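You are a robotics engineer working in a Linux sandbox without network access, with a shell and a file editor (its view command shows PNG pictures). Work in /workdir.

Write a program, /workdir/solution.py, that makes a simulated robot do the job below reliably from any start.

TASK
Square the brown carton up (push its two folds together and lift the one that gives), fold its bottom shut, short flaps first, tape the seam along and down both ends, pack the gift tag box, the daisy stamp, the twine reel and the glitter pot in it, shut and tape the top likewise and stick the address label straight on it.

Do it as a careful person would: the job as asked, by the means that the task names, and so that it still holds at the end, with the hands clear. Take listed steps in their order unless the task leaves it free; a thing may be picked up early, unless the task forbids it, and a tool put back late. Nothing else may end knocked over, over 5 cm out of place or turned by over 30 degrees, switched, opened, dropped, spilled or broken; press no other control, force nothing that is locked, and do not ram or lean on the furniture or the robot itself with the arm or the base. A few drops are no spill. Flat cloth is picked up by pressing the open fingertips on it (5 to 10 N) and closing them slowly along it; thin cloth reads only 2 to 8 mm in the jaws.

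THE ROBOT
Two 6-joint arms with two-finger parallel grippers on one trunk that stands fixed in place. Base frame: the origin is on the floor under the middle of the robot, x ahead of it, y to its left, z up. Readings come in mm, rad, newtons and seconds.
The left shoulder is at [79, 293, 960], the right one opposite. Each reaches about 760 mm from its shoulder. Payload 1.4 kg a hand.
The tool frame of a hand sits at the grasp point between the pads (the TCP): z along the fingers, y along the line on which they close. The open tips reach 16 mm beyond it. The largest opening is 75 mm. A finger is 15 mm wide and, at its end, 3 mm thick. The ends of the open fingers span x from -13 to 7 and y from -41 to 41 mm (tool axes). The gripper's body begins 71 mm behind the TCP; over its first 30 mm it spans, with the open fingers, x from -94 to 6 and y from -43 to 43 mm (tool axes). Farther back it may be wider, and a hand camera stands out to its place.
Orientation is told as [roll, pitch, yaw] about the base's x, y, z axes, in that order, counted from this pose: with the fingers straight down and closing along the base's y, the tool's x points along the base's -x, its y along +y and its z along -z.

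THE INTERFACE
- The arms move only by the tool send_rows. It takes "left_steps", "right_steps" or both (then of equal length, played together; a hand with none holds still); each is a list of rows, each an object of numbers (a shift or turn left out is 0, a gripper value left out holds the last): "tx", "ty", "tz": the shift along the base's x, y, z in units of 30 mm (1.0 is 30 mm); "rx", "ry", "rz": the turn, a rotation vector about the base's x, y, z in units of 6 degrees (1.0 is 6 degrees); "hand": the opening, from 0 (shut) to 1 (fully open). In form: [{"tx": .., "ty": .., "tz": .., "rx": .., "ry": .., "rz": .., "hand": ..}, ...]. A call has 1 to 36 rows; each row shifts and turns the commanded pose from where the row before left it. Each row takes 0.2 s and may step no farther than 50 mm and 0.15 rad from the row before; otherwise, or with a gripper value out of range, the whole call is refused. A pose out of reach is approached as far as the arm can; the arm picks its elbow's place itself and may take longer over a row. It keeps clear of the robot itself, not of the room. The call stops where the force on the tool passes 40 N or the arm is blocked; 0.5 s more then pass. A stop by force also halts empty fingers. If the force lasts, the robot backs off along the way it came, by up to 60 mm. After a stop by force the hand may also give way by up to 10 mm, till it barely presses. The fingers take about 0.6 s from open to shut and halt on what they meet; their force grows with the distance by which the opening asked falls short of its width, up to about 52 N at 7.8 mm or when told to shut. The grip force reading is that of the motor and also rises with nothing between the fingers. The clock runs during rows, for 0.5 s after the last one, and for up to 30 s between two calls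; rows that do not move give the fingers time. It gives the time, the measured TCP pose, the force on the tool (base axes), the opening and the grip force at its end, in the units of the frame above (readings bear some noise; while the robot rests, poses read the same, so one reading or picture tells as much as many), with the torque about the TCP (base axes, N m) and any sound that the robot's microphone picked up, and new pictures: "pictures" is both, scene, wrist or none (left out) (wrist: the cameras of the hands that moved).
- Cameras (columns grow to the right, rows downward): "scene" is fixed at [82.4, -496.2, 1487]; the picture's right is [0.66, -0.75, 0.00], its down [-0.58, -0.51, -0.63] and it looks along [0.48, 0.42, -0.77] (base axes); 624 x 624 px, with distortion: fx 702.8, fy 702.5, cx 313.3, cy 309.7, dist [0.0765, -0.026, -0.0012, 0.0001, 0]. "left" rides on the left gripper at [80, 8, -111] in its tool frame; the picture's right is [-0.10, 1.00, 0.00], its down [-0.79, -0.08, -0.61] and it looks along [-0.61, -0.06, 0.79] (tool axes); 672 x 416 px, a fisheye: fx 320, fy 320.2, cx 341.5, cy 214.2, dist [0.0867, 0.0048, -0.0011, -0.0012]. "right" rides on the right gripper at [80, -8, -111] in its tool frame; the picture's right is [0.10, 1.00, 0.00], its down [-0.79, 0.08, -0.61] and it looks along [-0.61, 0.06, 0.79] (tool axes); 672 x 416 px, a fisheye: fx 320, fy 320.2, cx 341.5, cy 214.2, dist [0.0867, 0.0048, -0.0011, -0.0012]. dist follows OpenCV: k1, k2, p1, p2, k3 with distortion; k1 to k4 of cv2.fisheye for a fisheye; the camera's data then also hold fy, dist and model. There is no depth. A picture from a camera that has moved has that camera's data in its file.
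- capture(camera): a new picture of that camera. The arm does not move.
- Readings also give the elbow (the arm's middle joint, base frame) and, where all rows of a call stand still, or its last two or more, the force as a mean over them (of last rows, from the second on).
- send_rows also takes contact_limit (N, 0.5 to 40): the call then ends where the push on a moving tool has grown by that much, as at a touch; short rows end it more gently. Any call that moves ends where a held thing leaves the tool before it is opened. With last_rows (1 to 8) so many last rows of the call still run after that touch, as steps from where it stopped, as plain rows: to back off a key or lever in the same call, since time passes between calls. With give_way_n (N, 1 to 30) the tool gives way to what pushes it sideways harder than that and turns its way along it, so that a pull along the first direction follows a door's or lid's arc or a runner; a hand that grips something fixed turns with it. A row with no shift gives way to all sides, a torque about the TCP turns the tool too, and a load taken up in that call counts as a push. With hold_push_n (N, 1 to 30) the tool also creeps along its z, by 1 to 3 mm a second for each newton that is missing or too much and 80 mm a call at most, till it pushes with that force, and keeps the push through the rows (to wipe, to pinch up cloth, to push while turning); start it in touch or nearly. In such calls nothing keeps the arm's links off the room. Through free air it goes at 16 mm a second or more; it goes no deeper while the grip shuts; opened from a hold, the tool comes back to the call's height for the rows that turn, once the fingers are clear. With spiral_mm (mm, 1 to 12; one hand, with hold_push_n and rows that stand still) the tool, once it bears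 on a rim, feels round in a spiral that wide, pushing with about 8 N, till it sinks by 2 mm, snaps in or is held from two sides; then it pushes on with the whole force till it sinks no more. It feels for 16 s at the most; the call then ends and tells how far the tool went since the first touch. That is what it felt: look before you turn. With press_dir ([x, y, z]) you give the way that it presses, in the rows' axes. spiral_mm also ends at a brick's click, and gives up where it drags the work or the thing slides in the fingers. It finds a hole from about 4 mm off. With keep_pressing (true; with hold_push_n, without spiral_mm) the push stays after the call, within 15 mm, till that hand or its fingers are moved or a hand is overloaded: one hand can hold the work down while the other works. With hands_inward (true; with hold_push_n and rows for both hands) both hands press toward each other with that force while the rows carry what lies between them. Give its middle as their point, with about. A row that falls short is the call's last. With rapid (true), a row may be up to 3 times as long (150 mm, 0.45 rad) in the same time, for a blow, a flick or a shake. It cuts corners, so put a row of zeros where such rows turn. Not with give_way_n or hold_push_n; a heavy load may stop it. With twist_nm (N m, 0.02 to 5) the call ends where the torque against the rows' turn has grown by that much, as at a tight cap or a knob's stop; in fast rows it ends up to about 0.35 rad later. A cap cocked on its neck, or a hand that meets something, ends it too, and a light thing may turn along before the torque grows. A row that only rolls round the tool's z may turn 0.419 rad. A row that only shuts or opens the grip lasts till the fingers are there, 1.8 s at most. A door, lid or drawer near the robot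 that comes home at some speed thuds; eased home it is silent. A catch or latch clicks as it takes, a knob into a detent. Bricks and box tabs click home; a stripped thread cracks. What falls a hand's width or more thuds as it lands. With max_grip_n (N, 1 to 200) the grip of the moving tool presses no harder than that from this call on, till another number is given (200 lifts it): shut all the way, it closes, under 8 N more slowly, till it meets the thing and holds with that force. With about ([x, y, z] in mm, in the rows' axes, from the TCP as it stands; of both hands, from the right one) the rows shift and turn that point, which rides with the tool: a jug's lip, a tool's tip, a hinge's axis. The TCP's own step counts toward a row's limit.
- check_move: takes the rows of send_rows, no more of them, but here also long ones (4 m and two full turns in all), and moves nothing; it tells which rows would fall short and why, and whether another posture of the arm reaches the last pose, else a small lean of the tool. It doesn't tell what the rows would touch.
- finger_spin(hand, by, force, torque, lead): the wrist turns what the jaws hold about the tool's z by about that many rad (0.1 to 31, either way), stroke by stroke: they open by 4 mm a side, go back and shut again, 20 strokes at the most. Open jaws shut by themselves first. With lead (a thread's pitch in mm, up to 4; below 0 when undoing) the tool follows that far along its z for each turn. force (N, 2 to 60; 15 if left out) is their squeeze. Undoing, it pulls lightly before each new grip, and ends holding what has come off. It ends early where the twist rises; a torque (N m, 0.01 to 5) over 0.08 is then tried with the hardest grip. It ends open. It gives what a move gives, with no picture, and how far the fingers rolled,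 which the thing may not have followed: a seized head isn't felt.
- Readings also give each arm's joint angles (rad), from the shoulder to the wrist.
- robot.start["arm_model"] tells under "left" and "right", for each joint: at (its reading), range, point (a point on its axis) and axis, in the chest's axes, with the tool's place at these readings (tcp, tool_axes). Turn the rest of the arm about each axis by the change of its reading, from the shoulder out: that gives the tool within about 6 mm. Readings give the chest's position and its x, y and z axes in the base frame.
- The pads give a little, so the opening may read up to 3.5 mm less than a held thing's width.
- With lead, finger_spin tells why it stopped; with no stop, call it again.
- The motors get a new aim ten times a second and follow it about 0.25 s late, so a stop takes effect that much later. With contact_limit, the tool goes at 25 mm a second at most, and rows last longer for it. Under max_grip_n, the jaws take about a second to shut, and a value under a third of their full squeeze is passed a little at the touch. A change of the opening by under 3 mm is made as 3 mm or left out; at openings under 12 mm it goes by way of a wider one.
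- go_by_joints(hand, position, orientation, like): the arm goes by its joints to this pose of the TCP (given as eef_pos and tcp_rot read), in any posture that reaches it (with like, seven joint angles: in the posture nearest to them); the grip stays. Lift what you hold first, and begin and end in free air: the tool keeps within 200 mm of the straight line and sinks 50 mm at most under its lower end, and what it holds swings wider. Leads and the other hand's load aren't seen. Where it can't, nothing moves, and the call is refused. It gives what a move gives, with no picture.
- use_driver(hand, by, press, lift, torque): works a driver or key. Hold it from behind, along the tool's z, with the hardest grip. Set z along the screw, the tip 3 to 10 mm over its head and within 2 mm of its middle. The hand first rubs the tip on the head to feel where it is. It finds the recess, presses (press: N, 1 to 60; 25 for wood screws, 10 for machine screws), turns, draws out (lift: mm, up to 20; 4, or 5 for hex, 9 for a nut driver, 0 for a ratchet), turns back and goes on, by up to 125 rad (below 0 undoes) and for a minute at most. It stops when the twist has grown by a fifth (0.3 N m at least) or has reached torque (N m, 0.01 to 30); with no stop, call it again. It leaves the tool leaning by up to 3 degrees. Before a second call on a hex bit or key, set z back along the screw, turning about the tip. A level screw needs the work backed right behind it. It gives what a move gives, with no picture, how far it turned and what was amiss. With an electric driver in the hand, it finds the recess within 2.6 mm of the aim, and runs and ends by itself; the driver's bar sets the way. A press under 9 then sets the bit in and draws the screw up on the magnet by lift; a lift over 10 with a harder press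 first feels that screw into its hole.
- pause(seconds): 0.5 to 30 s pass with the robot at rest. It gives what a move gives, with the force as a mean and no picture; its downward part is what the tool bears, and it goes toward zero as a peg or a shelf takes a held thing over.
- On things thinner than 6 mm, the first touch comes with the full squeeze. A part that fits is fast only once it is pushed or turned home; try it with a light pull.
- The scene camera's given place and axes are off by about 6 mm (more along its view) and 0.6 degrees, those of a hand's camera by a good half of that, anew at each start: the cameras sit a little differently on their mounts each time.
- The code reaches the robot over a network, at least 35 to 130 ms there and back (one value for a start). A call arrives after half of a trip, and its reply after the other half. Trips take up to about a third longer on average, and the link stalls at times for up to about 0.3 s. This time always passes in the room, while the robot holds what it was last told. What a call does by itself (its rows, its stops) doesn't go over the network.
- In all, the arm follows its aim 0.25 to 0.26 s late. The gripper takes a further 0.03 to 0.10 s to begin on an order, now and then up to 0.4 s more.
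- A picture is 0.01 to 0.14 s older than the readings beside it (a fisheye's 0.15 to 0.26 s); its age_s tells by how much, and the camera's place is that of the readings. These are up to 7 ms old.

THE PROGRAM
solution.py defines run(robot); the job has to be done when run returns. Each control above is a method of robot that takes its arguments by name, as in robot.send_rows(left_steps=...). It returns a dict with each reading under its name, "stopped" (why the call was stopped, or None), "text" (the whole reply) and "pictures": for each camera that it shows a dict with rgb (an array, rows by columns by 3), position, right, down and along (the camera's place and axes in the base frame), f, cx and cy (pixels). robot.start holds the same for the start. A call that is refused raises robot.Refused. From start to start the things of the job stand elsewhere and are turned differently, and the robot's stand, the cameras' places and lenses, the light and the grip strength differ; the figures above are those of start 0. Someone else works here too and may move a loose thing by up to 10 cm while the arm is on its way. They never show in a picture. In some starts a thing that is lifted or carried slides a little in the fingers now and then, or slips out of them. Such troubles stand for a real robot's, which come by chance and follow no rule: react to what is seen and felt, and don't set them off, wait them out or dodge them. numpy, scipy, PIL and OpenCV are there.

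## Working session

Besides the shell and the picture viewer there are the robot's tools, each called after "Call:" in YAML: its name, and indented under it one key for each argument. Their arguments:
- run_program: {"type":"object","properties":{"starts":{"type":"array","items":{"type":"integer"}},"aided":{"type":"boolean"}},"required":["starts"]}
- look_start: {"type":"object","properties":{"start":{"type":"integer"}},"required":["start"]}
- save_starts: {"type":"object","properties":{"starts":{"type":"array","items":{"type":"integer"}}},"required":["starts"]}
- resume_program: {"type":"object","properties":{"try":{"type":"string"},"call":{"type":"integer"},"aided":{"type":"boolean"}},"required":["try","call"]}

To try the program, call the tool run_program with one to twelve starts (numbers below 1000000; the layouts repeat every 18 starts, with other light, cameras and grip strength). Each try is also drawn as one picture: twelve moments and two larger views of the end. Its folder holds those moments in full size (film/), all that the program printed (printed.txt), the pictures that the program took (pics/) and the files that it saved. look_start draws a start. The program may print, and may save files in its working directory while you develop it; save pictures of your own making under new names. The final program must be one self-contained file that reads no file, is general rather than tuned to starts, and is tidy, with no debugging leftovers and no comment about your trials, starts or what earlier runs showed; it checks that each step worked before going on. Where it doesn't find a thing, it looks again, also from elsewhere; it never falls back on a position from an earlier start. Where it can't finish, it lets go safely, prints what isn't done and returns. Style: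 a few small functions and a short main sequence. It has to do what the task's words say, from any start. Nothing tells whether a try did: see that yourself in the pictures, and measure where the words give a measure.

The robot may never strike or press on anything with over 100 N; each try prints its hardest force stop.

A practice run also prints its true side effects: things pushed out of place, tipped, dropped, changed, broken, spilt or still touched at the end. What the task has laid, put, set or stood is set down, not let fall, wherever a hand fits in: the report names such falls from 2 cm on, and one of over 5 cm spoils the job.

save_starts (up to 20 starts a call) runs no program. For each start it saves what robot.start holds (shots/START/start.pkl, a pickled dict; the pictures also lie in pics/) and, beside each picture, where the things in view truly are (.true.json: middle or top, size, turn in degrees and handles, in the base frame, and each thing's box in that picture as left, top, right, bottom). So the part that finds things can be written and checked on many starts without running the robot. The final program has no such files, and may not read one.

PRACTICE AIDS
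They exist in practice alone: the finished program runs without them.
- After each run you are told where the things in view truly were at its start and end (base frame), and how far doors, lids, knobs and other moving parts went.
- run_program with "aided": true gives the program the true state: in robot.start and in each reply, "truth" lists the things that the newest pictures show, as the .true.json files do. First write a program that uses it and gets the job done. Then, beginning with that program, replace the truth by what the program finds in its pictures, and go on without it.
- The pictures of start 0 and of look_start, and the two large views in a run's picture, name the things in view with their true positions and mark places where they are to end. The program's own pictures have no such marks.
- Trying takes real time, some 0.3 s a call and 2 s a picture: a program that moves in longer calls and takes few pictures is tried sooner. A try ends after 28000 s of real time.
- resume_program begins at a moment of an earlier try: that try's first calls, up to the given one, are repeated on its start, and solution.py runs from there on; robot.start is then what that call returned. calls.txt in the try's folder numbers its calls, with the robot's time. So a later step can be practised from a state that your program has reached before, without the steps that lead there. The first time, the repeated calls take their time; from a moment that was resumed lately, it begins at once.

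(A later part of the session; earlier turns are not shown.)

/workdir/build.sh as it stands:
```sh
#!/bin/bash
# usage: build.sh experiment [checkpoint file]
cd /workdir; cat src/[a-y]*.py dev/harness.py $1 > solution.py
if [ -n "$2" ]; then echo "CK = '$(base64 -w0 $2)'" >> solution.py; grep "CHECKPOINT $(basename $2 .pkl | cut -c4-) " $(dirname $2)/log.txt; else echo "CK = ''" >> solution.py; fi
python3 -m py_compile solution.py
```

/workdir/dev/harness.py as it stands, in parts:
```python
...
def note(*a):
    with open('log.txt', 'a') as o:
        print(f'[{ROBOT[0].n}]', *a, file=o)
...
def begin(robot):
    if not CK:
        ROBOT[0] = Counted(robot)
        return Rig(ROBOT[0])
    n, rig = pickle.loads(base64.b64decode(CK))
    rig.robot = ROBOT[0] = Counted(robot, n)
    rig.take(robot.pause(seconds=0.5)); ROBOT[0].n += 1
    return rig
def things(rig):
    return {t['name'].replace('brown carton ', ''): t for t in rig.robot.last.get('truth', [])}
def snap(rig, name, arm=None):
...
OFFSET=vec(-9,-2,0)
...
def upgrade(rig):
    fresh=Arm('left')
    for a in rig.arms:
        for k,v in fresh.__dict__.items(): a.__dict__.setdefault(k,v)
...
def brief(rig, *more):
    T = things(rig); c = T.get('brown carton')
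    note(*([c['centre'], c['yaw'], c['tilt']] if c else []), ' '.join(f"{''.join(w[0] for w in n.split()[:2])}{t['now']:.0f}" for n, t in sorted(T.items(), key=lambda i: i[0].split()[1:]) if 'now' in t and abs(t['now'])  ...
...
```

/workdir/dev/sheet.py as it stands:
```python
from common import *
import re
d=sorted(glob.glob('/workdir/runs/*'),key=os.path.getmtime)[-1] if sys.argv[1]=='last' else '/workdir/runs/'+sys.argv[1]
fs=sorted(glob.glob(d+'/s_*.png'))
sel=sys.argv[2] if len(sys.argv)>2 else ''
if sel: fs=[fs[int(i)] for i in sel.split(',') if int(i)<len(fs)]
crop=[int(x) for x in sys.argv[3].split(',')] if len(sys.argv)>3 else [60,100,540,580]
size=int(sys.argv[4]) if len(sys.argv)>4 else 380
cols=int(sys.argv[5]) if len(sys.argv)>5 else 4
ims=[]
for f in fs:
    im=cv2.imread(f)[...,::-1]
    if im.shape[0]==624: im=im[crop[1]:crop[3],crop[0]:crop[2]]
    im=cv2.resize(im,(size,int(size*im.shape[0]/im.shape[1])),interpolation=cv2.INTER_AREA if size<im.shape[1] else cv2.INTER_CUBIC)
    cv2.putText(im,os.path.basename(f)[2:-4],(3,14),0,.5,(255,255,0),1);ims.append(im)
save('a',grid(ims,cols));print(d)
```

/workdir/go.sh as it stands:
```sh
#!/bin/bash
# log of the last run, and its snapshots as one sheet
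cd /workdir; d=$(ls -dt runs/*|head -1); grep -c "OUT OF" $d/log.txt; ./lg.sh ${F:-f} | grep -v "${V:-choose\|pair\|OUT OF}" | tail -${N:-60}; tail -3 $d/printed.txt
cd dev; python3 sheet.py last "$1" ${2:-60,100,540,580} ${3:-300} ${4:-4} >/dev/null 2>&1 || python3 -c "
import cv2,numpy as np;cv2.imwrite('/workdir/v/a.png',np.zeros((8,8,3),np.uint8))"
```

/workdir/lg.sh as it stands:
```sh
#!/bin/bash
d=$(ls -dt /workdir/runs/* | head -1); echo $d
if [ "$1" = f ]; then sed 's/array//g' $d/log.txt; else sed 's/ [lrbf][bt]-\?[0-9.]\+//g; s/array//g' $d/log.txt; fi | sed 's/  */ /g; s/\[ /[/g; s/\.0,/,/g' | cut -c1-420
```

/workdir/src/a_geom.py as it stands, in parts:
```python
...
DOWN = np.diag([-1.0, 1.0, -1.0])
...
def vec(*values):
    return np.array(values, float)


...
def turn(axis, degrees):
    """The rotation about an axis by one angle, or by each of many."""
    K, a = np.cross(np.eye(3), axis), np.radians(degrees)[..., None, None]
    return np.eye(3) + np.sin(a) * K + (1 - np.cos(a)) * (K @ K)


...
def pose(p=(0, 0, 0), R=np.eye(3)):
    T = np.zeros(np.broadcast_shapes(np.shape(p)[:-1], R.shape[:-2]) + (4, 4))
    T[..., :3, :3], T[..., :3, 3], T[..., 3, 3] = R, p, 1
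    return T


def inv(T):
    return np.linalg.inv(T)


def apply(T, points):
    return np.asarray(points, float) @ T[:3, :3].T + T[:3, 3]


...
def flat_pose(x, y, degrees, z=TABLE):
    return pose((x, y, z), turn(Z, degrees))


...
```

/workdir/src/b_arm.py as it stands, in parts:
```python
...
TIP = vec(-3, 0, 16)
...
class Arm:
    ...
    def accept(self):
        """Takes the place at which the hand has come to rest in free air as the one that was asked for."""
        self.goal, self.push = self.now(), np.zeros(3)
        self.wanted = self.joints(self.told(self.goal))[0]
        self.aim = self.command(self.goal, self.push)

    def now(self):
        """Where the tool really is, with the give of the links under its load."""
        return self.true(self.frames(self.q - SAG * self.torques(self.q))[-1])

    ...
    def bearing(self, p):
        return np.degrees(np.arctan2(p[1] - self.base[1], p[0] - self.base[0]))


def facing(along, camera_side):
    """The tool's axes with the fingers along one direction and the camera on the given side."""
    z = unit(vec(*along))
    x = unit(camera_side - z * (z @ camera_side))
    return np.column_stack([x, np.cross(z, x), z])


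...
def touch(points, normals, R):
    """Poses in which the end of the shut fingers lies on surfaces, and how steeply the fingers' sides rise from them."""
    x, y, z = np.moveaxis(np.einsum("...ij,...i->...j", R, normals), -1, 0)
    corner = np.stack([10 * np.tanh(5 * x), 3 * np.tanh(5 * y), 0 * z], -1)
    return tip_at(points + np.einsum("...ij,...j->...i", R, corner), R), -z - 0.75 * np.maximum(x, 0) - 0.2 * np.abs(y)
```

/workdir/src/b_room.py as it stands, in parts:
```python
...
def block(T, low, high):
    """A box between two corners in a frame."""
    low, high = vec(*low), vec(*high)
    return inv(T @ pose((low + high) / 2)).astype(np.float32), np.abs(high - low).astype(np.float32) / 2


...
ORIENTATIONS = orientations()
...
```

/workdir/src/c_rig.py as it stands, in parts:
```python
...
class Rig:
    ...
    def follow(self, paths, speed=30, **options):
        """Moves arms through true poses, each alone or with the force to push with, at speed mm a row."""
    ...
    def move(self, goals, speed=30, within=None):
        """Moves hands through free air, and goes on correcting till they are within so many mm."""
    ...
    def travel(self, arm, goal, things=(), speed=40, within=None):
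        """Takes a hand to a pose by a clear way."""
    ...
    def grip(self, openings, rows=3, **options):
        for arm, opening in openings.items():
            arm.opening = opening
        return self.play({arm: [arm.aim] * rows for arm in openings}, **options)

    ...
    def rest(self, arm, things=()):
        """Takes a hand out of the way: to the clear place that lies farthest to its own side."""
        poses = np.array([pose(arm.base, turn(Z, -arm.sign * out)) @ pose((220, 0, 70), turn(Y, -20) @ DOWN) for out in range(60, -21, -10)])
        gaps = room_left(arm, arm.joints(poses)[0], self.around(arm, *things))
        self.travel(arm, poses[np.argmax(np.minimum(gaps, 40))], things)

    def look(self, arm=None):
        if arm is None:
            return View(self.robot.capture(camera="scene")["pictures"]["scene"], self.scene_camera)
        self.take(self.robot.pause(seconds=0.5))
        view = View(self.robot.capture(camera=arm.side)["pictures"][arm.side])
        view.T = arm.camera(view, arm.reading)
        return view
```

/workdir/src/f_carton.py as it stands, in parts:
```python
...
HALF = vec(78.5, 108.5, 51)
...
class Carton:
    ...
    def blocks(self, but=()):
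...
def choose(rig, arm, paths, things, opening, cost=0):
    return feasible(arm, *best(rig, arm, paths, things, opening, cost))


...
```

```bash
cd /workdir; V=zzz N=45 ./go.sh "" 100,40,560,500 330 3 | sed 's/rb90 lb90 fb90 bb90//'
```

```text
0
/workdir/runs/074_start16
[350] CHECKPOINT tip t 0
[350] smooth left 0 38.6 [7.1 5.4 3.6 3.6 4.8 5.4 5.3 5.2 5.2 5.1 5.1 4.9 4.6 4.9 5.2 5.3 5.4 5.5 4.4 4.4 5.1] along [41.9 -64.1 -64.3 41.9 -64.1 -64.3] cam [-74.7 -64.6 15.7]
[350] smooth right 0 29.3 [7.3 6.6 5.1 5.1 6.2 6.8 6.8 6.8 6.9 6.9 6.9 6.9 7. 6.9 6.9 6.9 6.9 6.9 6.8 6.8 8. ] along [18.8 74.3 -64.3 18.8 74.3 -64.3] cam [-89. 40.6 20.8]
[361] turn ([422, -191, 866.0], -36, 90) lb90 rb90 fb90 bb90 lt-0 rt1 ft1 bt0 lw88 rw88 bw92 | L [336.5 -105.6 838.1] [-9.5 7.2 0.2] R [521.2 -240.6 837.9] [13.2 -8.1 -1.9]
[363] turn ([410, -140, 866.0], -66, 90) lb90 fb90 rb90 bb90 lt-0 ft0 rt1 lw88 rw88 bw92 | L [386.2 -13.2 856.8] [-1.7 0.1 1.6] R [386.4 -198.4 844.2] [3.3 -1.3 -1.5]
[365] turn ([410, -140, 866.0], -66, 90) lb90 fb90 rb90 bb90 lt-0 ft0 rt1 lw88 rw88 bw92 | L [384.9 -12.9 913.1] [-0.8 -0.5 -2.1] R [387.4 -198.5 905.3] [1.1 -0.9 -1.6]
[367] turn ([410, -140, 866.0], -66, 90) lb90 fb90 rb90 bb90 lt-0 ft0 rt1 lw88 rw88 bw92 | L [384.1 -11.5 924.1] [-0.8 -1.4 -3.4] R [387.1 -198.4 916.6] [-0.8 -0.9 -1.4]
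[369] turn ([410, -140, 866.0], -66, 90) lb90 fb90 rb90 bb90 ft0 lt-0 lw88 rw88 | L [290.8 -9.9 931.7] [4.6 -1.5 0.3] R [287.5 -202.8 920.9] [4.5 -3. -0.8]
[371] turn ([410, -140, 866.0], -66, 90) lb90 fb90 rb90 bb90 ft0 lt-0 lw88 rw88 | L [286.7 -6.4 891. ] [-2.2 1.9 2. ] R [286.3 -203. 887.5] [0. 1.2 1.7]
[373] turn ([410, -140, 866.0], -66, 90) lb90 fb90 rb90 bb90 lt-0 ft0 rt1 lw88 rw88 bw92 | L [383.4 -8.2 894.1] [-6.2 2.2 0.2] R [386.9 -198.6 892.6] [-4. 0.7 0.5]
[375] turn ([478, -162, 866.0], -50, 90) lb90 fb90 rb90 bb90 lt-0 ft0 rt1 bt0 lw88 rw88 bw92 | L [475.3 -14.3 824.9] [-4.5 1.5 2.1] R [484.5 -191.2 826.5] [-5.6 0.7 1.8]
[377] turn ([479, -162, 866.0], -50, 90) lb90 fb90 rb90 lt-0 ft0 rt1 lw88 rw88 bw92 | L [493.5 41.9 814.1] [2.7 -1.5 -2.5] R [495.2 -248.1 821.8] [-5.6 3.1 0.5]
[378] locate [528.8 -114.7 866. ] h 40.0 shear 0.0 moved 116.4 39.8 tilt 90
[378] CHECKPOINT stand t 601.7
```

View /workdir/v/a.png

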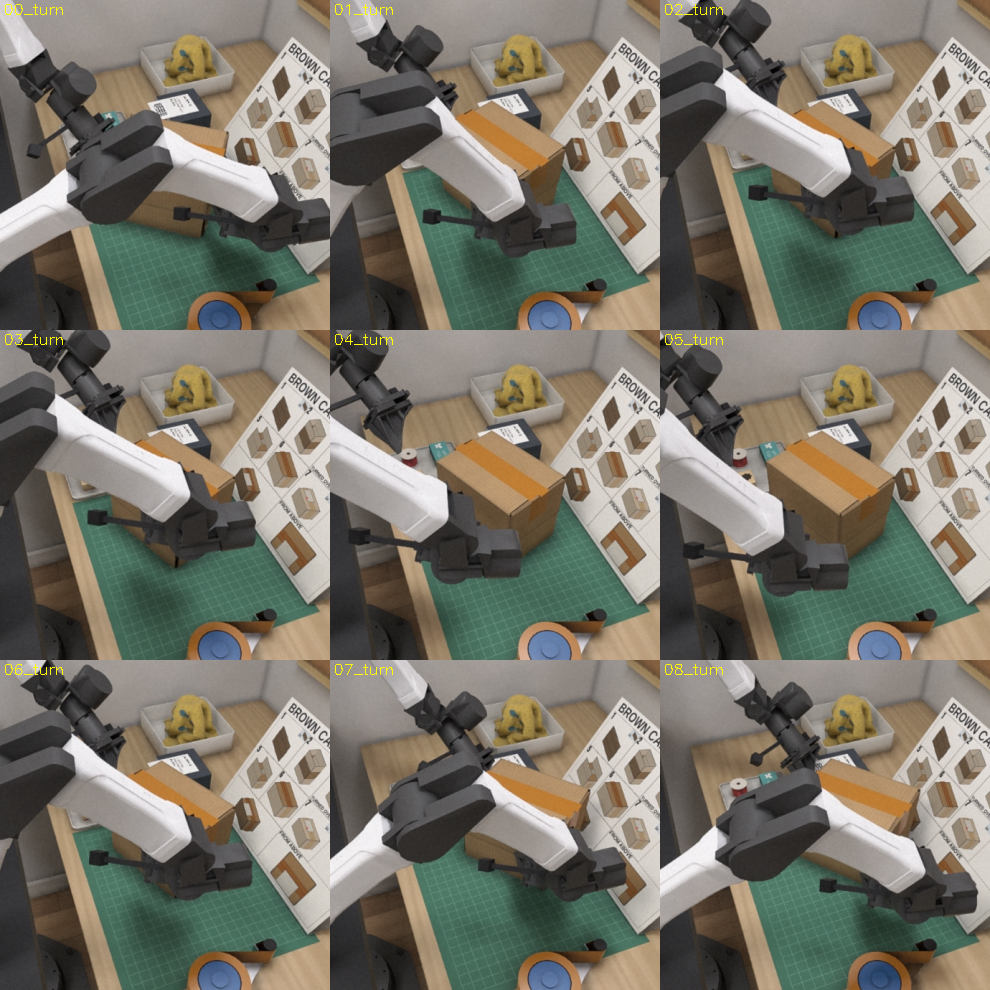

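```bash
cd /workdir; grep -n "^36[0-3] " runs/074_start16/trace.txt | cut -c1-300; cat > dev/e8.py <<'E'
STOP=''
def job(rig):
    L,R=rig.arms; c=rig.carton
    rig.look()
    for x,opening in ((-45,0),(0,0),(0,1)):
        plans={}
        for arm in rig.arms:
            out=-arm.sign*Y
            axes=ORIENTATIONS
            if opening: axes=c.T[:3,:3]@np.array([turn(Y,spin)@turn(X,arm.sign*lean)@facing(-Z,side*Y) for spin in range(-100,1,10) for lean in range(0,91,10) for side in (1,-1)])
            axes=c.T[:3,:3].T@axes
            pts=vec(x,0,5)+(HALF[1]+vec(30,6,0))[:,None]*out
            paths,slopes=touch(pts,out,axes[:,None])
            keep=slopes[:,0]>0.2
            plans[arm]=choose(rig,arm,(c.T@paths)[keep],c.blocks(),opening,-10*slopes[keep,0])
        rig.grip({a:opening for a in plans})
        for arm,plan in plans.items(): rig.travel(arm,plan[0],c.blocks(),within=2)
        rig.move({arm:plan[1] for arm,plan in plans.items()},speed=12,within=2)
        for f,dz in ((10,0),(10,-12),(10,-24),(10,-36),(10,0),(10,15),(10,0),(0,0)):
            rig.follow({a:[(pose(dz*Z)@p[2],a.sign*f*c.T[:3,1])] for a,p in plans.items()},speed=10)
            brief(rig,f,dz,'L',apply(inv(c.T)@L.now(),TIP),L.force,'R',apply(inv(c.T)@R.now(),TIP),R.force)
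        rig.move({arm:plan[0] for arm,plan in plans.items()},speed=12)
        locate(rig,c)
def run(robot):
    rig=begin(robot); upgrade(rig)
    try: job(rig)
    except SystemExit: pass
    except Trouble as e: note('TROUBLE',e); snap(rig,'trouble')
E
./build.sh dev/e8.py runs/069_start16/ck_tip.pkl
```

```text
10:360 t=580.1 send_rows [('left_steps', 4), ('right_steps', 4)] stopped=None L [334.6, -103.1, 859.0] F[-9.5, 7.2, 0.2] w0.0 R [528.8, -248.7, 851.6] F[13.2, -8.1, -1.9] w0.0 
11:361 t=580.1 capture [('camera', 'scene')] stopped=None  
12:362 t=584.2 send_rows [('left_steps', 16), ('right_steps', 16)] stopped=None L [382.6, -7.5, 875.7] F[-1.7, 0.1, 1.6] w0.0 R [396.0, -206.7, 858.3] F[3.3, -1.3, -1.5] w0.0 
13:363 t=584.2 capture [('camera', 'scene')] stopped=None  
[349] CHECKPOINT tip t 561.4
```

Call:
resume_program:
  try: "runs/069_start16"
  call: 349
  aided: true

```text
start 16: the program ran to its end; ended at 642 s after 63 calls; force stops 0; side effects: none; picture: runs/075_start16/film.png
truly, at the start (base frame, mm): brown carton middle [425.0, -140.0, 742.0], turned -90.0 degrees; gift tag box middle [422.0, 160.0, 758.0], turned -90.0 degrees; brown carton inside top [380.0, -140.0, 818.0], turned -90.0 degrees; daisy stamp middle [338.0, 83.0, 756.0], turned -90.0 degrees; twine reel middle [338.0, 167.0, 761.0], turned -90.0 degrees; glitter pot middle [422.0, 75.0, 761.0], turned -90.0 degrees; address label middle [579.0, 105.0, 815.0], turned -90.0 degrees; brown carton left bottom flap middle [340.0, -110.0, 748.0], turned to 0.0 degrees (shut 90.0, open 0.0); brown carton front bottom flap middle [336.0, -140.0, 742.0], turned to 0.0 degrees (shut 90.0, open 0.0); picking tray middle [380.0, 125.0, 746.0], turned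 -90.0 degrees; brown carton left wall middle [425.0, -110.0, 748.0], turned to 2.0 degrees (shut 90.0, open 0.0); brown carton back bottom flap middle [336.0, -290.0, 751.0], turned to 0.0 degrees (shut 90.0, open 0.0); brown carton left top flap middle [510.0, -110.0, 748.0], turned to 0.0 degrees (shut 90.0, open 0.0); brown carton back wall middle [425.0, -290.0, 751.0], turned to 178.0 degrees (shut 90.0, open 0.0); brown carton front top flap middle [514.0, -140.0, 742.0], turned to 0.0 degrees (shut 90.0, open 0.0); brown carton right bottom flap middle [340.0, -320.0, 744.0], turned to -0.0 degrees (shut 90.0, open 0.0)
truly, at the end (base frame, mm): brown carton middle [550.0, -34.0, 900.0], turned -31.0 degrees; gift tag box middle [422.0, 161.0, 758.0], turned -90.0 degrees; brown carton inside top [571.0, 6.0, 824.0], turned -31.0 degrees; daisy stamp middle [338.0, 84.0, 756.0], turned -90.0 degrees; twine reel middle [338.0, 168.0, 761.0], turned -90.0 degrees; glitter pot middle [422.0, 76.0, 761.0], turned -90.0 degrees; address label middle [579.0, 105.0, 815.0], turned -90.0 degrees; brown carton left top flap middle [416.0, -51.0, 825.0], turned to 1.3 degrees (shut 90.0, open 0.0); brown carton right top flap middle [597.0, -162.0, 818.0], turned to 0.6 degrees (shut 90.0, open 0.0); brown carton left wall middle [460.0, 22.0, 827.0], turned to 87.4 degrees (shut 90.0, open 0.0); brown carton front top flap middle [503.0, -110.0, 898.0], turned to 1.4 degrees (shut 90.0, open 0.0); brown carton right wall middle [642.0, -89.0, 819.0], turned to 87.4 degrees (shut 90.0, open 0.0); carton leaflet middle [765.0, -195.0, 873.0], turned -90.0 degrees; brown carton left bottom flap middle [517.0, 42.0, 828.0], turned to 89.8 degrees (shut 90.0, open 0.0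); brown carton back top flap middle [506.0, -109.0, 746.0], turned to 1.3 degrees (shut 90.0, open 0.0); picking tray middle [380.0, 126.0, 746.0], turned -90.0 degrees
truly, parts that move: brown carton left bottom flap turns from 90 (shut) to 0 (open) degrees: 0 at the start, 0 to 90 on the way, 89.8 at the end; brown carton front bottom flap turns from 90 (shut) to 0 (open) degrees: 0 at the start, 0 to 90.2 on the way, 90.1 at the end; brown carton left wall turns from 90 (shut) to 0 (open) degrees: 2 at the start, 2 to 87.5 on the way, 87.4 at the end; brown carton back bottom flap turns from 90 (shut) to 0 (open) degrees: 0 at the start, 0 to 90.3 on the way, 90.1 at the end; brown carton left top flap turns from 90 (shut) to 0 (open) degrees: 0 at the start, -0.5 to 1.3 on the way, 1.3 at the end; brown carton back wall turns from 90 (shut) to 0 (open) degrees: 178 at the start, 92.5 to 178 on the way, 92.6 at the end; brown carton front top flap turns from 90 (shut) to 0 (open) degrees: 0 at the start, 0 to 1.4 on the way, 1.4 at the end; brown carton right bottom flap turns from 90 (shut) to 0 (open) degrees: -0 at the start, -0 to 90 on the way, 89.8 at the end
```

```bash
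cd /workdir; V=zzz N=45 ./go.sh "" 100,40,560,500 480 3 | sed 's/[lrfb]b90 //g'
```

```text
0
/workdir/runs/075_start16
[351] choose left 239 of 1188 mark 5.6 cost -8.5 along [64.1 -68.7 -34.2] cam [63.1 72.6 -27.4]
[351] choose right 29 of 1182 mark 4.0 cost -3.1 along [18.8 74.3 -64.3] cam [-89. 40.6 20.8]
[363] [419, -190, 866.0] -37.0 90 lw88 10 0 L [-43.9 113.5 -3. ] [-10. 9.9 1.1] R [-41.3 -114.1 0.9] [17.1 -9.9 -1.2]
[364] [420, -190, 866.0] -37.0 90 lw88 10 -12 L [-43.5 113.6 -13.8] [-8.9 6.1 1.1] R [-41.3 -113.7 -7.7] [6.4 -6.2 0.5]
[365] [420, -190, 866.0] -37.0 90 lw88 10 -24 L [-43.2 113.3 -26.7] [-10.3 8.5 1.9] R [-41.4 -114.1 -21.6] [7.2 -6.1 1.2]
[366] [419, -190, 866.0] -37.0 90 lw88 10 -36 L [-43.5 113.4 -38.6] [-9.2 6.2 4.6] R [-42. -113.5 -32.7] [6.8 -6.5 1.4]
[367] [420, -191, 866.0] -37.0 90 lw88 10 0 L [-42.7 112.2 -4.7] [-7.2 5. -5.9] R [-40.9 -115.5 -1.9] [6.6 -5. -2.1]
[368] [420, -191, 866.0] -37.0 90 lw88 10 15 L [-41.7 112.1 11.3] [-8.5 7.4 -3.7] R [-41.1 -115.2 13.1] [2.8 -3.6 -1.5]
[369] [421, -192, 867.0] -37.0 90 lw88 10 0 L [-42.1 111.2 -0.6] [-8.1 6.7 1.5] R [-41.2 -115.6 3.6] [7.3 -6.5 1.6]
[370] [421, -192, 866.0] -37.0 90 lw87 0 0 L [-45.2 110.8 0. ] [-0.8 0.1 -3.2] R [-41.7 -117.3 -2.5] [-0.2 0.5 0.6]
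[372] locate [460.9 -134.9 866. ] h 53.0 shear -2.6 moved 3.8 1.0 tilt 90
[372] choose left 342 of 1182 mark 5.9 cost -8.5 along [64.1 -68.7 -34.2] cam [63.1 72.6 -27.4]
[372] choose right 26 of 1182 mark 2.7 cost -3.6 along [25.5 95.1 -17.4] cam [-96.6 25.9 -0. ]
[384] [423, -193, 866.0] -36.0 90 lw88 10 0 L [1. 112.7 -0.8] [-10.6 8.8 3.3] R [5.2 -115.5 5.2] [15.4 -8.7 -2.7]
[385] [423, -192, 867.0] -36.0 90 lw88 10 -12 L [1.3 113.4 -13.9] [-10.7 10.7 3. ] R [4.4 -114.4 -4.3] [0.8 -0.3 1.9]
[386] [424, -193, 866.0] -36.0 90 lw87 10 -24 L [1. 111.7 -24.5] [-10. 8. 3.] R [5.4 -116.4 -16.8] [11.1 -7.9 -1.3]
[387] [424, -194, 867.0] -36.0 90 lw87 10 -36 L [1.9 111.2 -35.4] [-9.1 8.6 4.1] R [5.7 -116.9 -24.2] [4.3 -4. 1.5]
[388] [423, -193, 867.0] -36.0 90 lw87 10 0 L [3. 112.1 -5.4] [-8.3 4.6 -3.5] R [5.1 -115.5 4.4] [12.3 -7.1 -2.3]
[389] [423, -193, 867.0] -36.0 90 lw87 10 15 L [2.9 112.1 11.1] [-8.1 6.1 -3.6] R [4.7 -115.2 18.4] [7.7 -4.1 -2. ]
[390] [424, -194, 867.0] -36.0 90 lw87 10 0 L [2.8 111.6 -0.5] [-6.8 5.6 2.3] R [5.4 -116.2 10. ] [7.9 -5.6 1.3]
[391] [423, -194, 866.0] -37.0 90 lw87 0 0 L [0.6 111.5 -0.9] [-0.9 -0.8 0.8] R [4. -116.4 1.5] [-3.2 2.4 0.8]
[393] locate [462.9 -136.9 866. ] h 53.0 shear -2.6 moved 2.8 0.0 tilt 90
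[393] choose left 24 of 143 mark 5.8 cost -6.8 along [82.1 -47.2 -32.1] cam [-8. 46.3 -88.3]
[393] choose right 3 of 143 mark 3.9 cost -3.4 along [25.8 91.1 -32.1] cam [-94.4 30.9 11.7]
[403] [426, -197, 866.0] -35.0 90 lw87 10 0 L [4.1 113.3 -3.2] [-10. 10.1 1.9] R [6.5 -115.5 1.7] [5.5 -4.9 -0.5]
[404] [426, -197, 866.0] -35.0 90 lw87 10 -12 L [6.2 113.1 -16.3] [-8.7 6.4 2.2] R [6.5 -115. -11.2] [0.9 -2.3 2.4]
[405] [425, -197, 866.0] -35.0 90 lw87 10 -24 L [5.6 114.2 -29.5] [-8.3 6.5 2.8] R [5.8 -114.9 -20.9] [7.1 -5.5 0.9]
[406] [426, -197, 867.0] -35.0 90 rt4 lw87 10 -36 L [5.4 113. -37.8] [-9. 7. 3.7] R [6.1 -114.8 -35.5] [2.8 -2.1 1.6]
[407] [444, -173, 902.0] -35.0 105 rt7 lw87 10 0 L [6.5 113.2 -7.7] [-7.4 7.2 -3.1] R [5.6 -114.4 -5.4] [1.5 -1.5 -1.9]
[408] [453, -161, 918.0] -35.0 114 rt6 lw87 10 15 L [6.4 112.9 8.5] [-7.4 5.6 -3.8] R [6.5 -115.1 9.2] [11.9 -7.3 -2.9]
[409] [556, -65, 940.0] -37.0 159 bt2 lw87 10 0 L [0.7 95.6 27. ] [-3.1 4.1 1.9] R [13.5 -81.4 4.2] [0.8 -0.5 1.8]
[410] [522, -73, 932.0] -35.0 154 bt2 lw87 0 0 L [4.1 109.5 -1.2] [0.7 0.2 2.2] R [6.5 -112.3 -1.6] [-9.5 3.9 1. ]
[412] locate [498.5 -99.9 900. ] h 59.0 shear -2.6 moved 61.5 6.0 tilt 178
```

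```bash
cd /workdir; sed -i 's/for x,opening in .*/for x,opening in ((-64,0),(-54,0)):/; s/for f,dz in .*/for f,dz in ((10,0),(10,-12),(10,-24),(10,-36),(10,-10),(10,0),(0,-10)):/' dev/e8.py;  ./build.sh dev/e8.py runs/069_start16/ck_tip.pkl
```

```text
[349] CHECKPOINT tip t 561.4
```

Call:
resume_program:
  try: "runs/069_start16"
  call: 349
  aided: true

```text
start 16: the program ran to its end; ended at 611 s after 39 calls; force stops 0; side effects: none; picture: runs/076_start16/film.png
truly, at the start (base frame, mm): brown carton middle [425.0, -140.0, 742.0], turned -90.0 degrees; gift tag box middle [422.0, 160.0, 758.0], turned -90.0 degrees; brown carton inside top [380.0, -140.0, 818.0], turned -90.0 degrees; daisy stamp middle [338.0, 83.0, 756.0], turned -90.0 degrees; twine reel middle [338.0, 167.0, 761.0], turned -90.0 degrees; glitter pot middle [422.0, 75.0, 761.0], turned -90.0 degrees; address label middle [579.0, 105.0, 815.0], turned -90.0 degrees; brown carton left bottom flap middle [340.0, -110.0, 748.0], turned to 0.0 degrees (shut 90.0, open 0.0); brown carton front bottom flap middle [336.0, -140.0, 742.0], turned to 0.0 degrees (shut 90.0, open 0.0); picking tray middle [380.0, 125.0, 746.0], turned -90.0 degrees; brown carton left wall middle [425.0, -110.0, 748.0], turned to 2.0 degrees (shut 90.0, open 0.0); brown carton back bottom flap middle [336.0, -290.0, 751.0], turned to 0.0 degrees (shut 90.0, open 0.0); brown carton left top flap middle [510.0, -110.0, 748.0], turned to 0.0 degrees (shut 90.0, open 0.0); brown carton back wall middle [425.0, -290.0, 751.0], turned to 178.0 degrees (shut 90.0, open 0.0); brown carton front top flap middle [514.0, -140.0, 742.0], turned to 0.0 degrees (shut 90.0, open 0.0); brown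 carton right bottom flap middle [340.0, -320.0, 744.0], turned to -0.0 degrees (shut 90.0, open 0.0)
truly, at the end (base frame, mm): brown carton middle [422.0, -202.0, 866.0], turned -36.0 degrees; gift tag box middle [422.0, 161.0, 758.0], turned -90.0 degrees; brown carton inside top [467.0, -139.0, 911.0], turned -36.0 degrees; daisy stamp middle [338.0, 84.0, 756.0], turned -90.0 degrees; twine reel middle [338.0, 168.0, 761.0], turned -90.0 degrees; glitter pot middle [422.0, 76.0, 761.0], turned -90.0 degrees; address label middle [579.0, 105.0, 815.0], turned -90.0 degrees; brown carton left wall middle [384.0, -79.0, 866.0], turned to 87.4 degrees (shut 90.0, open 0.0); brown carton right wall middle [557.0, -204.0, 866.0], turned to 87.4 degrees (shut 90.0, open 0.0); brown carton right bottom flap middle [527.0, -180.0, 913.0], turned to 89.8 degrees (shut 90.0, open 0.0); brown carton left bottom flap middle [413.0, -102.0, 913.0], turned to 89.8 degrees (shut 90.0, open 0.0); brown carton left top flap middle [383.0, -78.0, 782.0], turned to -0.5 degrees (shut 90.0, open 0.0); brown carton right top flap middle [556.0, -204.0, 782.0], turned to 0.7 degrees (shut 90.0, open 0.0); brown carton front bottom flap middle [445.0, -171.0, 917.0], turned to 90.1 degrees (shut 90.0, open 0.0); brown carton back bottom flap middle [495.0, -112.0, 917.0], turned to 90.1 degrees (shut 90.0, open 0.0); brown carton front top flap middle [423.0, -201.0, 778.0], turned to 0.6 degrees (shut 90.0, open 0.0)
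truly, parts that move: brown carton left bottom flap turns from 90 (shut) to 0 (open) degrees: 0 at the start, 0 to 90 on the way, 89.8 at the end; brown carton front bottom flap turns from 90 (shut) to 0 (open) degrees: 0 at the start, 0 to 90.2 on the way, 90.1 at the end; brown carton left wall turns from 90 (shut) to 0 (open) degrees: 2 at the start, 2 to 87.5 on the way, 87.4 at the end; brown carton back bottom flap turns from 90 (shut) to 0 (open) degrees: 0 at the start, 0 to 90.3 on the way, 90.1 at the end; brown carton left top flap turns from 90 (shut) to 0 (open) degrees: 0 at the start, -0.5 to 0 on the way, -0.5 at the end; brown carton back wall turns from 90 (shut) to 0 (open) degrees: 178 at the start, 92.5 to 178 on the way, 92.5 at the end; brown carton front top flap turns from 90 (shut) to 0 (open) degrees: 0 at the start, 0 to 0.6 on the way, 0.6 at the end; brown carton right bottom flap turns from 90 (shut) to 0 (open) degrees: -0 at the start, -0 to 90 on the way, 89.8 at the end
```

```bash
cd /workdir; V=zzz N=45 ./go.sh "" 100,40,560,500 480 3 | sed 's/[lrfb]b90 //g'
```

```text
0
/workdir/runs/076_start16
[351] choose left 188 of 1188 mark 5.3 cost -8.5 along [64.1 -68.7 -34.2] cam [63.1 72.6 -27.4]
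[351] choose right 27 of 1182 mark 4.5 cost -3.1 along [18.8 74.3 -64.3] cam [-89. 40.6 20.8]
[360] [421, -191, 866.0] -37.0 90 lw88 10 0 L [-63.3 112.4 0.3] [-11. 8.8 0.1] R [-60.8 -115. 1.8] [13.3 -8.1 -0.9]
[361] [421, -192, 866.0] -37.0 90 lw88 10 -12 L [-62.3 111.8 -10.7] [-9.5 9.1 2.1] R [-61.5 -115.6 -7.1] [6.4 -6.2 1.3]
[362] [421, -192, 866.0] -37.0 90 lw88 10 -24 L [-61.9 111.9 -24. ] [-8.1 7.7 1. ] R [-61.4 -115.4 -23.1] [7.3 -5.8 0. ]
[363] [421, -192, 866.0] -37.0 90 lw88 10 -36 L [-62.1 111.4 -34.1] [-9.3 9.3 2.8] R [-61.3 -115.5 -32.1] [6.7 -5.9 1.1]
[364] [422, -193, 866.0] -37.0 90 lw88 10 -10 L [-62.1 110.2 -10.7] [-6.2 0.9 -6.1] R [-60.6 -117.3 -10.3] [5.8 -5.5 -2. ]
[365] [422, -193, 866.0] -37.0 90 lw88 10 0 L [-62. 110.4 0.2] [-6.9 4.4 -3. ] R [-60.5 -117.5 -0.3] [7.7 -6.1 -1.4]
[366] [422, -193, 866.0] -37.0 90 lw87 0 -10 L [-64.2 110.5 -7.9] [0.7 -0.6 2.3] R [-60. -118. -7.5] [2.4 -1.1 1.6]
[368] locate [461.9 -135.9 866. ] h 53.0 shear -2.6 moved 5.2 1.0 tilt 90
[368] choose left 209 of 1182 mark 5.5 cost -8.5 along [64.1 -68.7 -34.2] cam [63.1 72.6 -27.4]
[368] choose right 22 of 1182 mark 3.8 cost -2.9 along [18.8 74.3 -64.3] cam [-89. 40.6 20.8]
[380] [423, -200, 866.0] -35.0 90 lw88 10 0 L [-56.6 111.2 2.4] [-13.7 12.7 1.5] R [-48.9 -115.4 3.8] [17.2 -9.7 -0.6]
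[381] [421, -200, 868.0] -36.0 90 lw88 10 -12 L [-53.8 112.5 -13.4] [-12.2 8.7 5.2] R [-50.1 -113.9 -4. ] [4.9 -6.2 2.2]
[382] [421, -200, 868.0] -36.0 90 lw88 10 -24 L [-53.8 112.5 -25.9] [-12.1 11.5 2.7] R [-50.2 -113.7 -15.9] [9.5 -8.6 2. ]
[383] [420, -199, 869.0] -36.0 90 lw88 10 -36 L [-52.9 113.3 -39.2] [-12. 11. 1.7] R [-50.6 -113. -28.5] [8.7 -7.3 0.5]
[384] [422, -201, 867.0] -36.0 90 lw87 10 -10 L [-53.7 110.6 -13.8] [-10. 6.1 -3. ] R [-49.2 -115.8 -6.5] [10.7 -7.4 -1.7]
[385] [422, -201, 867.0] -36.0 90 lw87 10 0 L [-53.7 110.7 -3.4] [-9.5 7.1 -2.9] R [-49.1 -116. 2.5] [8.7 -7.3 -1.1]
[386] [424, -202, 866.0] -36.0 90 lw87 0 -10 L [-55.9 109.5 -4.9] [-2.2 1.7 2.8] R [-48.6 -117.1 -2.3] [3. -1.5 0.4]
[388] locate [460.9 -144. 866. ] h 54.0 shear -2.6 moved 8.2 1.0 tilt 90
```

```bash
cd /workdir; cat > dev/e8.py <<'E'
STOP=''
def job(rig):
    L,R=rig.arms
    for a in rig.arms: a.push=np.zeros(3);a.accept();a.aim=a.reading
    rig.look(); c=things(rig)['brown carton']; p=vec(*c['centre'])+OFFSET; p[2]=897.5
    F=flat_pose(p[0],p[1],59,819); body=[block(F,(-130,-110,-79),(55,110,79))]
    rig.move({a:pose(vec(0,0,70)-a.sign*40*F[:3,1])@a.goal for a in rig.arms})
    rig.rest(R,body)
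    rig.grip({L:0})
    for lean,axis,f in ((25,0,10),(45,0,10),(45,90,10),(25,90,10)):
        Rm=turn(Z,L.bearing(p))@turn(Y,-lean)@turn(Z,axis)@DOWN
        T=touch(p+vec(0,0,0)+40*F[:3,1]-10*F[:3,0],Z,Rm)[0]
        rig.travel(L,pose(25*Z)@T,body,within=3)
        rig.follow({L:[(T,-f*Z)]},speed=8)
        rig.look()
        for d in (0,-12,-24,-36,-12,12,0):
            rig.follow({L:[(pose(d*F[:3,1])@T,-f*Z)]},speed=8)
            brief(rig,lean,axis,d,apply(inv(F)@L.now(),TIP),L.force@F[:3,:3])
        rig.follow({L:[T,pose(25*Z)@T]},speed=8)
def run(robot):
    rig=begin(robot); upgrade(rig)
    try: job(rig)
    except SystemExit: pass
    except Trouble as e: note('TROUBLE',e); snap(rig,'trouble')
E
./build.sh dev/e8.py runs/069_start16/ck_tip.pkl
```

```text
[349] CHECKPOINT tip t 561.4
```

Call:
resume_program:
  try: "runs/075_start16"
  call: 412
  aided: true

```text
start 16: the program ran to its end; ended at 715 s after 57 calls; force stops 0; side effects: none; picture: runs/077_start16/film.png
truly, at the start (base frame, mm): brown carton middle [425.0, -140.0, 742.0], turned -90.0 degrees; gift tag box middle [422.0, 160.0, 758.0], turned -90.0 degrees; brown carton inside top [380.0, -140.0, 818.0], turned -90.0 degrees; daisy stamp middle [338.0, 83.0, 756.0], turned -90.0 degrees; twine reel middle [338.0, 167.0, 761.0], turned -90.0 degrees; glitter pot middle [422.0, 75.0, 761.0], turned -90.0 degrees; address label middle [579.0, 105.0, 815.0], turned -90.0 degrees; brown carton left bottom flap middle [340.0, -110.0, 748.0], turned to 0.0 degrees (shut 90.0, open 0.0); brown carton front bottom flap middle [336.0, -140.0, 742.0], turned to 0.0 degrees (shut 90.0, open 0.0); picking tray middle [380.0, 125.0, 746.0], turned -90.0 degrees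; brown carton left wall middle [425.0, -110.0, 748.0], turned to 2.0 degrees (shut 90.0, open 0.0); brown carton back bottom flap middle [336.0, -290.0, 751.0], turned to 0.0 degrees (shut 90.0, open 0.0); brown carton left top flap middle [510.0, -110.0, 748.0], turned to 0.0 degrees (shut 90.0, open 0.0); brown carton back wall middle [425.0, -290.0, 751.0], turned to 178.0 degrees (shut 90.0, open 0.0); brown carton front top flap middle [514.0, -140.0, 742.0], turned to 0.0 degrees (shut 90.0, open 0.0); brown carton right bottom flap middle [340.0, -320.0, 744.0], turned to -0.0 degrees (shut 90.0, open 0.0)
truly, at the end (base frame, mm): brown carton middle [599.0, -76.0, 895.0], turned -32.0 degrees; gift tag box middle [422.0, 161.0, 758.0], turned -90.0 degrees; brown carton inside top [623.0, -39.0, 819.0], turned -32.0 degrees; daisy stamp middle [338.0, 84.0, 756.0], turned -90.0 degrees; twine reel middle [338.0, 168.0, 761.0], turned -90.0 degrees; glitter pot middle [422.0, 76.0, 761.0], turned -90.0 degrees; address label middle [579.0, 105.0, 815.0], turned -90.0 degrees; brown carton left wall middle [512.0, -21.0, 818.0], turned to 87.6 degrees (shut 90.0, open 0.0); brown carton left bottom flap middle [569.0, -1.0, 820.0], turned to 89.7 degrees (shut 90.0, open 0.0); brown carton left top flap middle [467.0, -93.0, 818.0], turned to 1.2 degrees (shut 90.0, open 0.0); brown carton front top flap middle [552.0, -151.0, 894.0], turned to 1.4 degrees (shut 90.0, open 0.0); brown carton front bottom flap middle [626.0, -33.0, 857.0], turned to 90.0 degrees (shut 90.0, open 0.0); brown carton back bottom flap middle [632.0, -37.0, 780.0], turned to 89.8 degrees (shut 90.0, open 0.0); brown carton back wall middle [604.0, -80.0, 742.0], turned to 92.4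 degrees (shut 90.0, open 0.0); label feeder middle [605.0, 105.0, 777.0], turned -90.0 degrees; brown carton back top flap middle [557.0, -155.0, 742.0], turned to 0.9 degrees (shut 90.0, open 0.0)
truly, parts that move: brown carton left bottom flap turns from 90 (shut) to 0 (open) degrees: 0 at the start, 0 to 90 on the way, 89.7 at the end; brown carton front bottom flap turns from 90 (shut) to 0 (open) degrees: 0 at the start, 0 to 90.2 on the way, 90 at the end; brown carton left wall turns from 90 (shut) to 0 (open) degrees: 2 at the start, 2 to 87.6 on the way, 87.6 at the end; brown carton back bottom flap turns from 90 (shut) to 0 (open) degrees: 0 at the start, 0 to 90.3 on the way, 89.8 at the end; brown carton left top flap turns from 90 (shut) to 0 (open) degrees: 0 at the start, -0.5 to 1.3 on the way, 1.2 at the end; brown carton back wall turns from 90 (shut) to 0 (open) degrees: 178 at the start, 92.4 to 178 on the way, 92.4 at the end; brown carton front top flap turns from 90 (shut) to 0 (open) degrees: 0 at the start, 0 to 1.4 on the way, 1.4 at the end; brown carton right bottom flap turns from 90 (shut) to 0 (open) degrees: -0 at the start, -0 to 90 on the way, 89.7 at the end
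```

```bash
cd /workdir; V=zzz N=45 ./go.sh "" 100,40,560,500 480 3 | sed 's/[lrfb]b90 //g'
```

```text
0
/workdir/runs/077_start16
[362] [549, -35, 900.0] -32.0 178 lw87 25 0 0 [-13.5 39. 88.3] [-1.3 -5.6 13.9]
[363] [549, -35, 900.0] -32.0 178 lw87 25 0 -12 [-13.4 25.3 108.7] [0.1 6. 16.5]
[364] [549, -35, 900.0] -32.0 178 lw87 25 0 -24 [-12.8 32.3 90.2] [0.1 4. 15. ]
[365] [549, -35, 900.0] -32.0 178 lw87 25 0 -36 [-12.7 33.3 87. ] [-0.4 5.3 16.1]
[366] [549, -35, 900.0] -32.0 178 lw88 25 0 -12 [-12.7 32.4 88.9] [-0.6 4.8 15. ]
[367] [549, -35, 900.0] -32.0 178 lw88 25 0 12 [-11. 52.3 68.3] [-1.6 -6. 14.5]
[368] [549, -35, 900.0] -32.0 178 lw88 25 0 0 [-11.4 38.9 86.2] [-1. 9.9 15.6]
[374] [548, -35, 895.0] -32.0 180 lw88 45 0 0 [-8.8 46.4 85.1] [-0.1 2.5 15.2]
[375] [549, -35, 895.0] -32.0 180 lw88 45 0 -12 [-6.4 45.8 83.4] [-0.1 11.8 14.4]
[376] [561, -44, 895.0] -32.0 180 lw88 45 0 -24 [-7.4 30.5 83.8] [0.3 9.8 13.2]
[377] [572, -52, 895.0] -32.0 180 lw88 45 0 -36 [-8.3 17.3 83.4] [0.1 9.9 12.1]
[378] [572, -52, 895.0] -32.0 180 lw88 45 0 -12 [-11.8 19.1 85.3] [-0.5 -7.2 8.6]
[379] [557, -43, 905.0] -32.0 174 lw88 45 0 12 [-11.6 39.2 89.9] [0.1 -4.1 7.4]
[380] [565, -48, 900.0] -32.0 177 lw88 45 0 0 [-8.9 29.3 86.9] [-0.2 -2.9 9.7]
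[386] [570, -51, 895.0] -32.0 180 lw88 45 90 0 [-10.1 47.9 78.8] [-0.2 2.5 11.7]
[387] [578, -59, 895.0] -32.0 180 lw88 45 90 -12 [-11.9 37. 79.2] [0.2 8.2 8.9]
[388] [587, -66, 895.0] -32.0 180 lw88 45 90 -24 [-12.8 25.5 79.3] [-0. 7.6 9.6]
[389] [596, -72, 895.0] -32.0 180 lw88 45 90 -36 [-14.1 14.2 78.6] [0.4 10. 8.4]
[390] [585, -65, 903.0] -32.0 175 lw88 45 90 -12 [-14. 27.7 82.7] [-0.4 -6.9 6.7]
[391] [562, -51, 914.0] -32.0 166 lw88 45 90 12 [-12.3 52.8 82.9] [0.3 -3.4 6.9]
[392] [574, -58, 909.0] -32.0 171 lw88 45 90 0 [-11.1 41.1 81.3] [-0.7 4.9 7.1]
[399] [588, -67, 895.0] -32.0 180 lw88 25 90 0 [-8.7 48.8 78.2] [0.9 -0.2 15.9]
[400] [588, -67, 895.0] -32.0 180 lw88 25 90 -12 [-8.7 48.4 77.4] [0.3 11. 13.1]
[401] [588, -67, 895.0] -32.0 180 lw88 25 90 -24 [-7.6 47.9 78. ] [1.8 10.6 13.7]
[402] [600, -77, 895.0] -32.0 180 lw88 25 90 -36 [-9.5 32.2 78.3] [0.6 10.9 14.5]
[403] [600, -77, 895.0] -32.0 180 lw88 25 90 -12 [-9.4 32.9 79.5] [0.5 -4.5 12.6]
[404] [585, -67, 906.0] -32.0 173 lw88 25 90 12 [-9. 51.1 78.9] [1.5 -5.2 12.3]
[405] [597, -75, 898.0] -32.0 178 lw88 25 90 0 [-9.1 39.7 77.2] [0.2 6.4 8.9]
```

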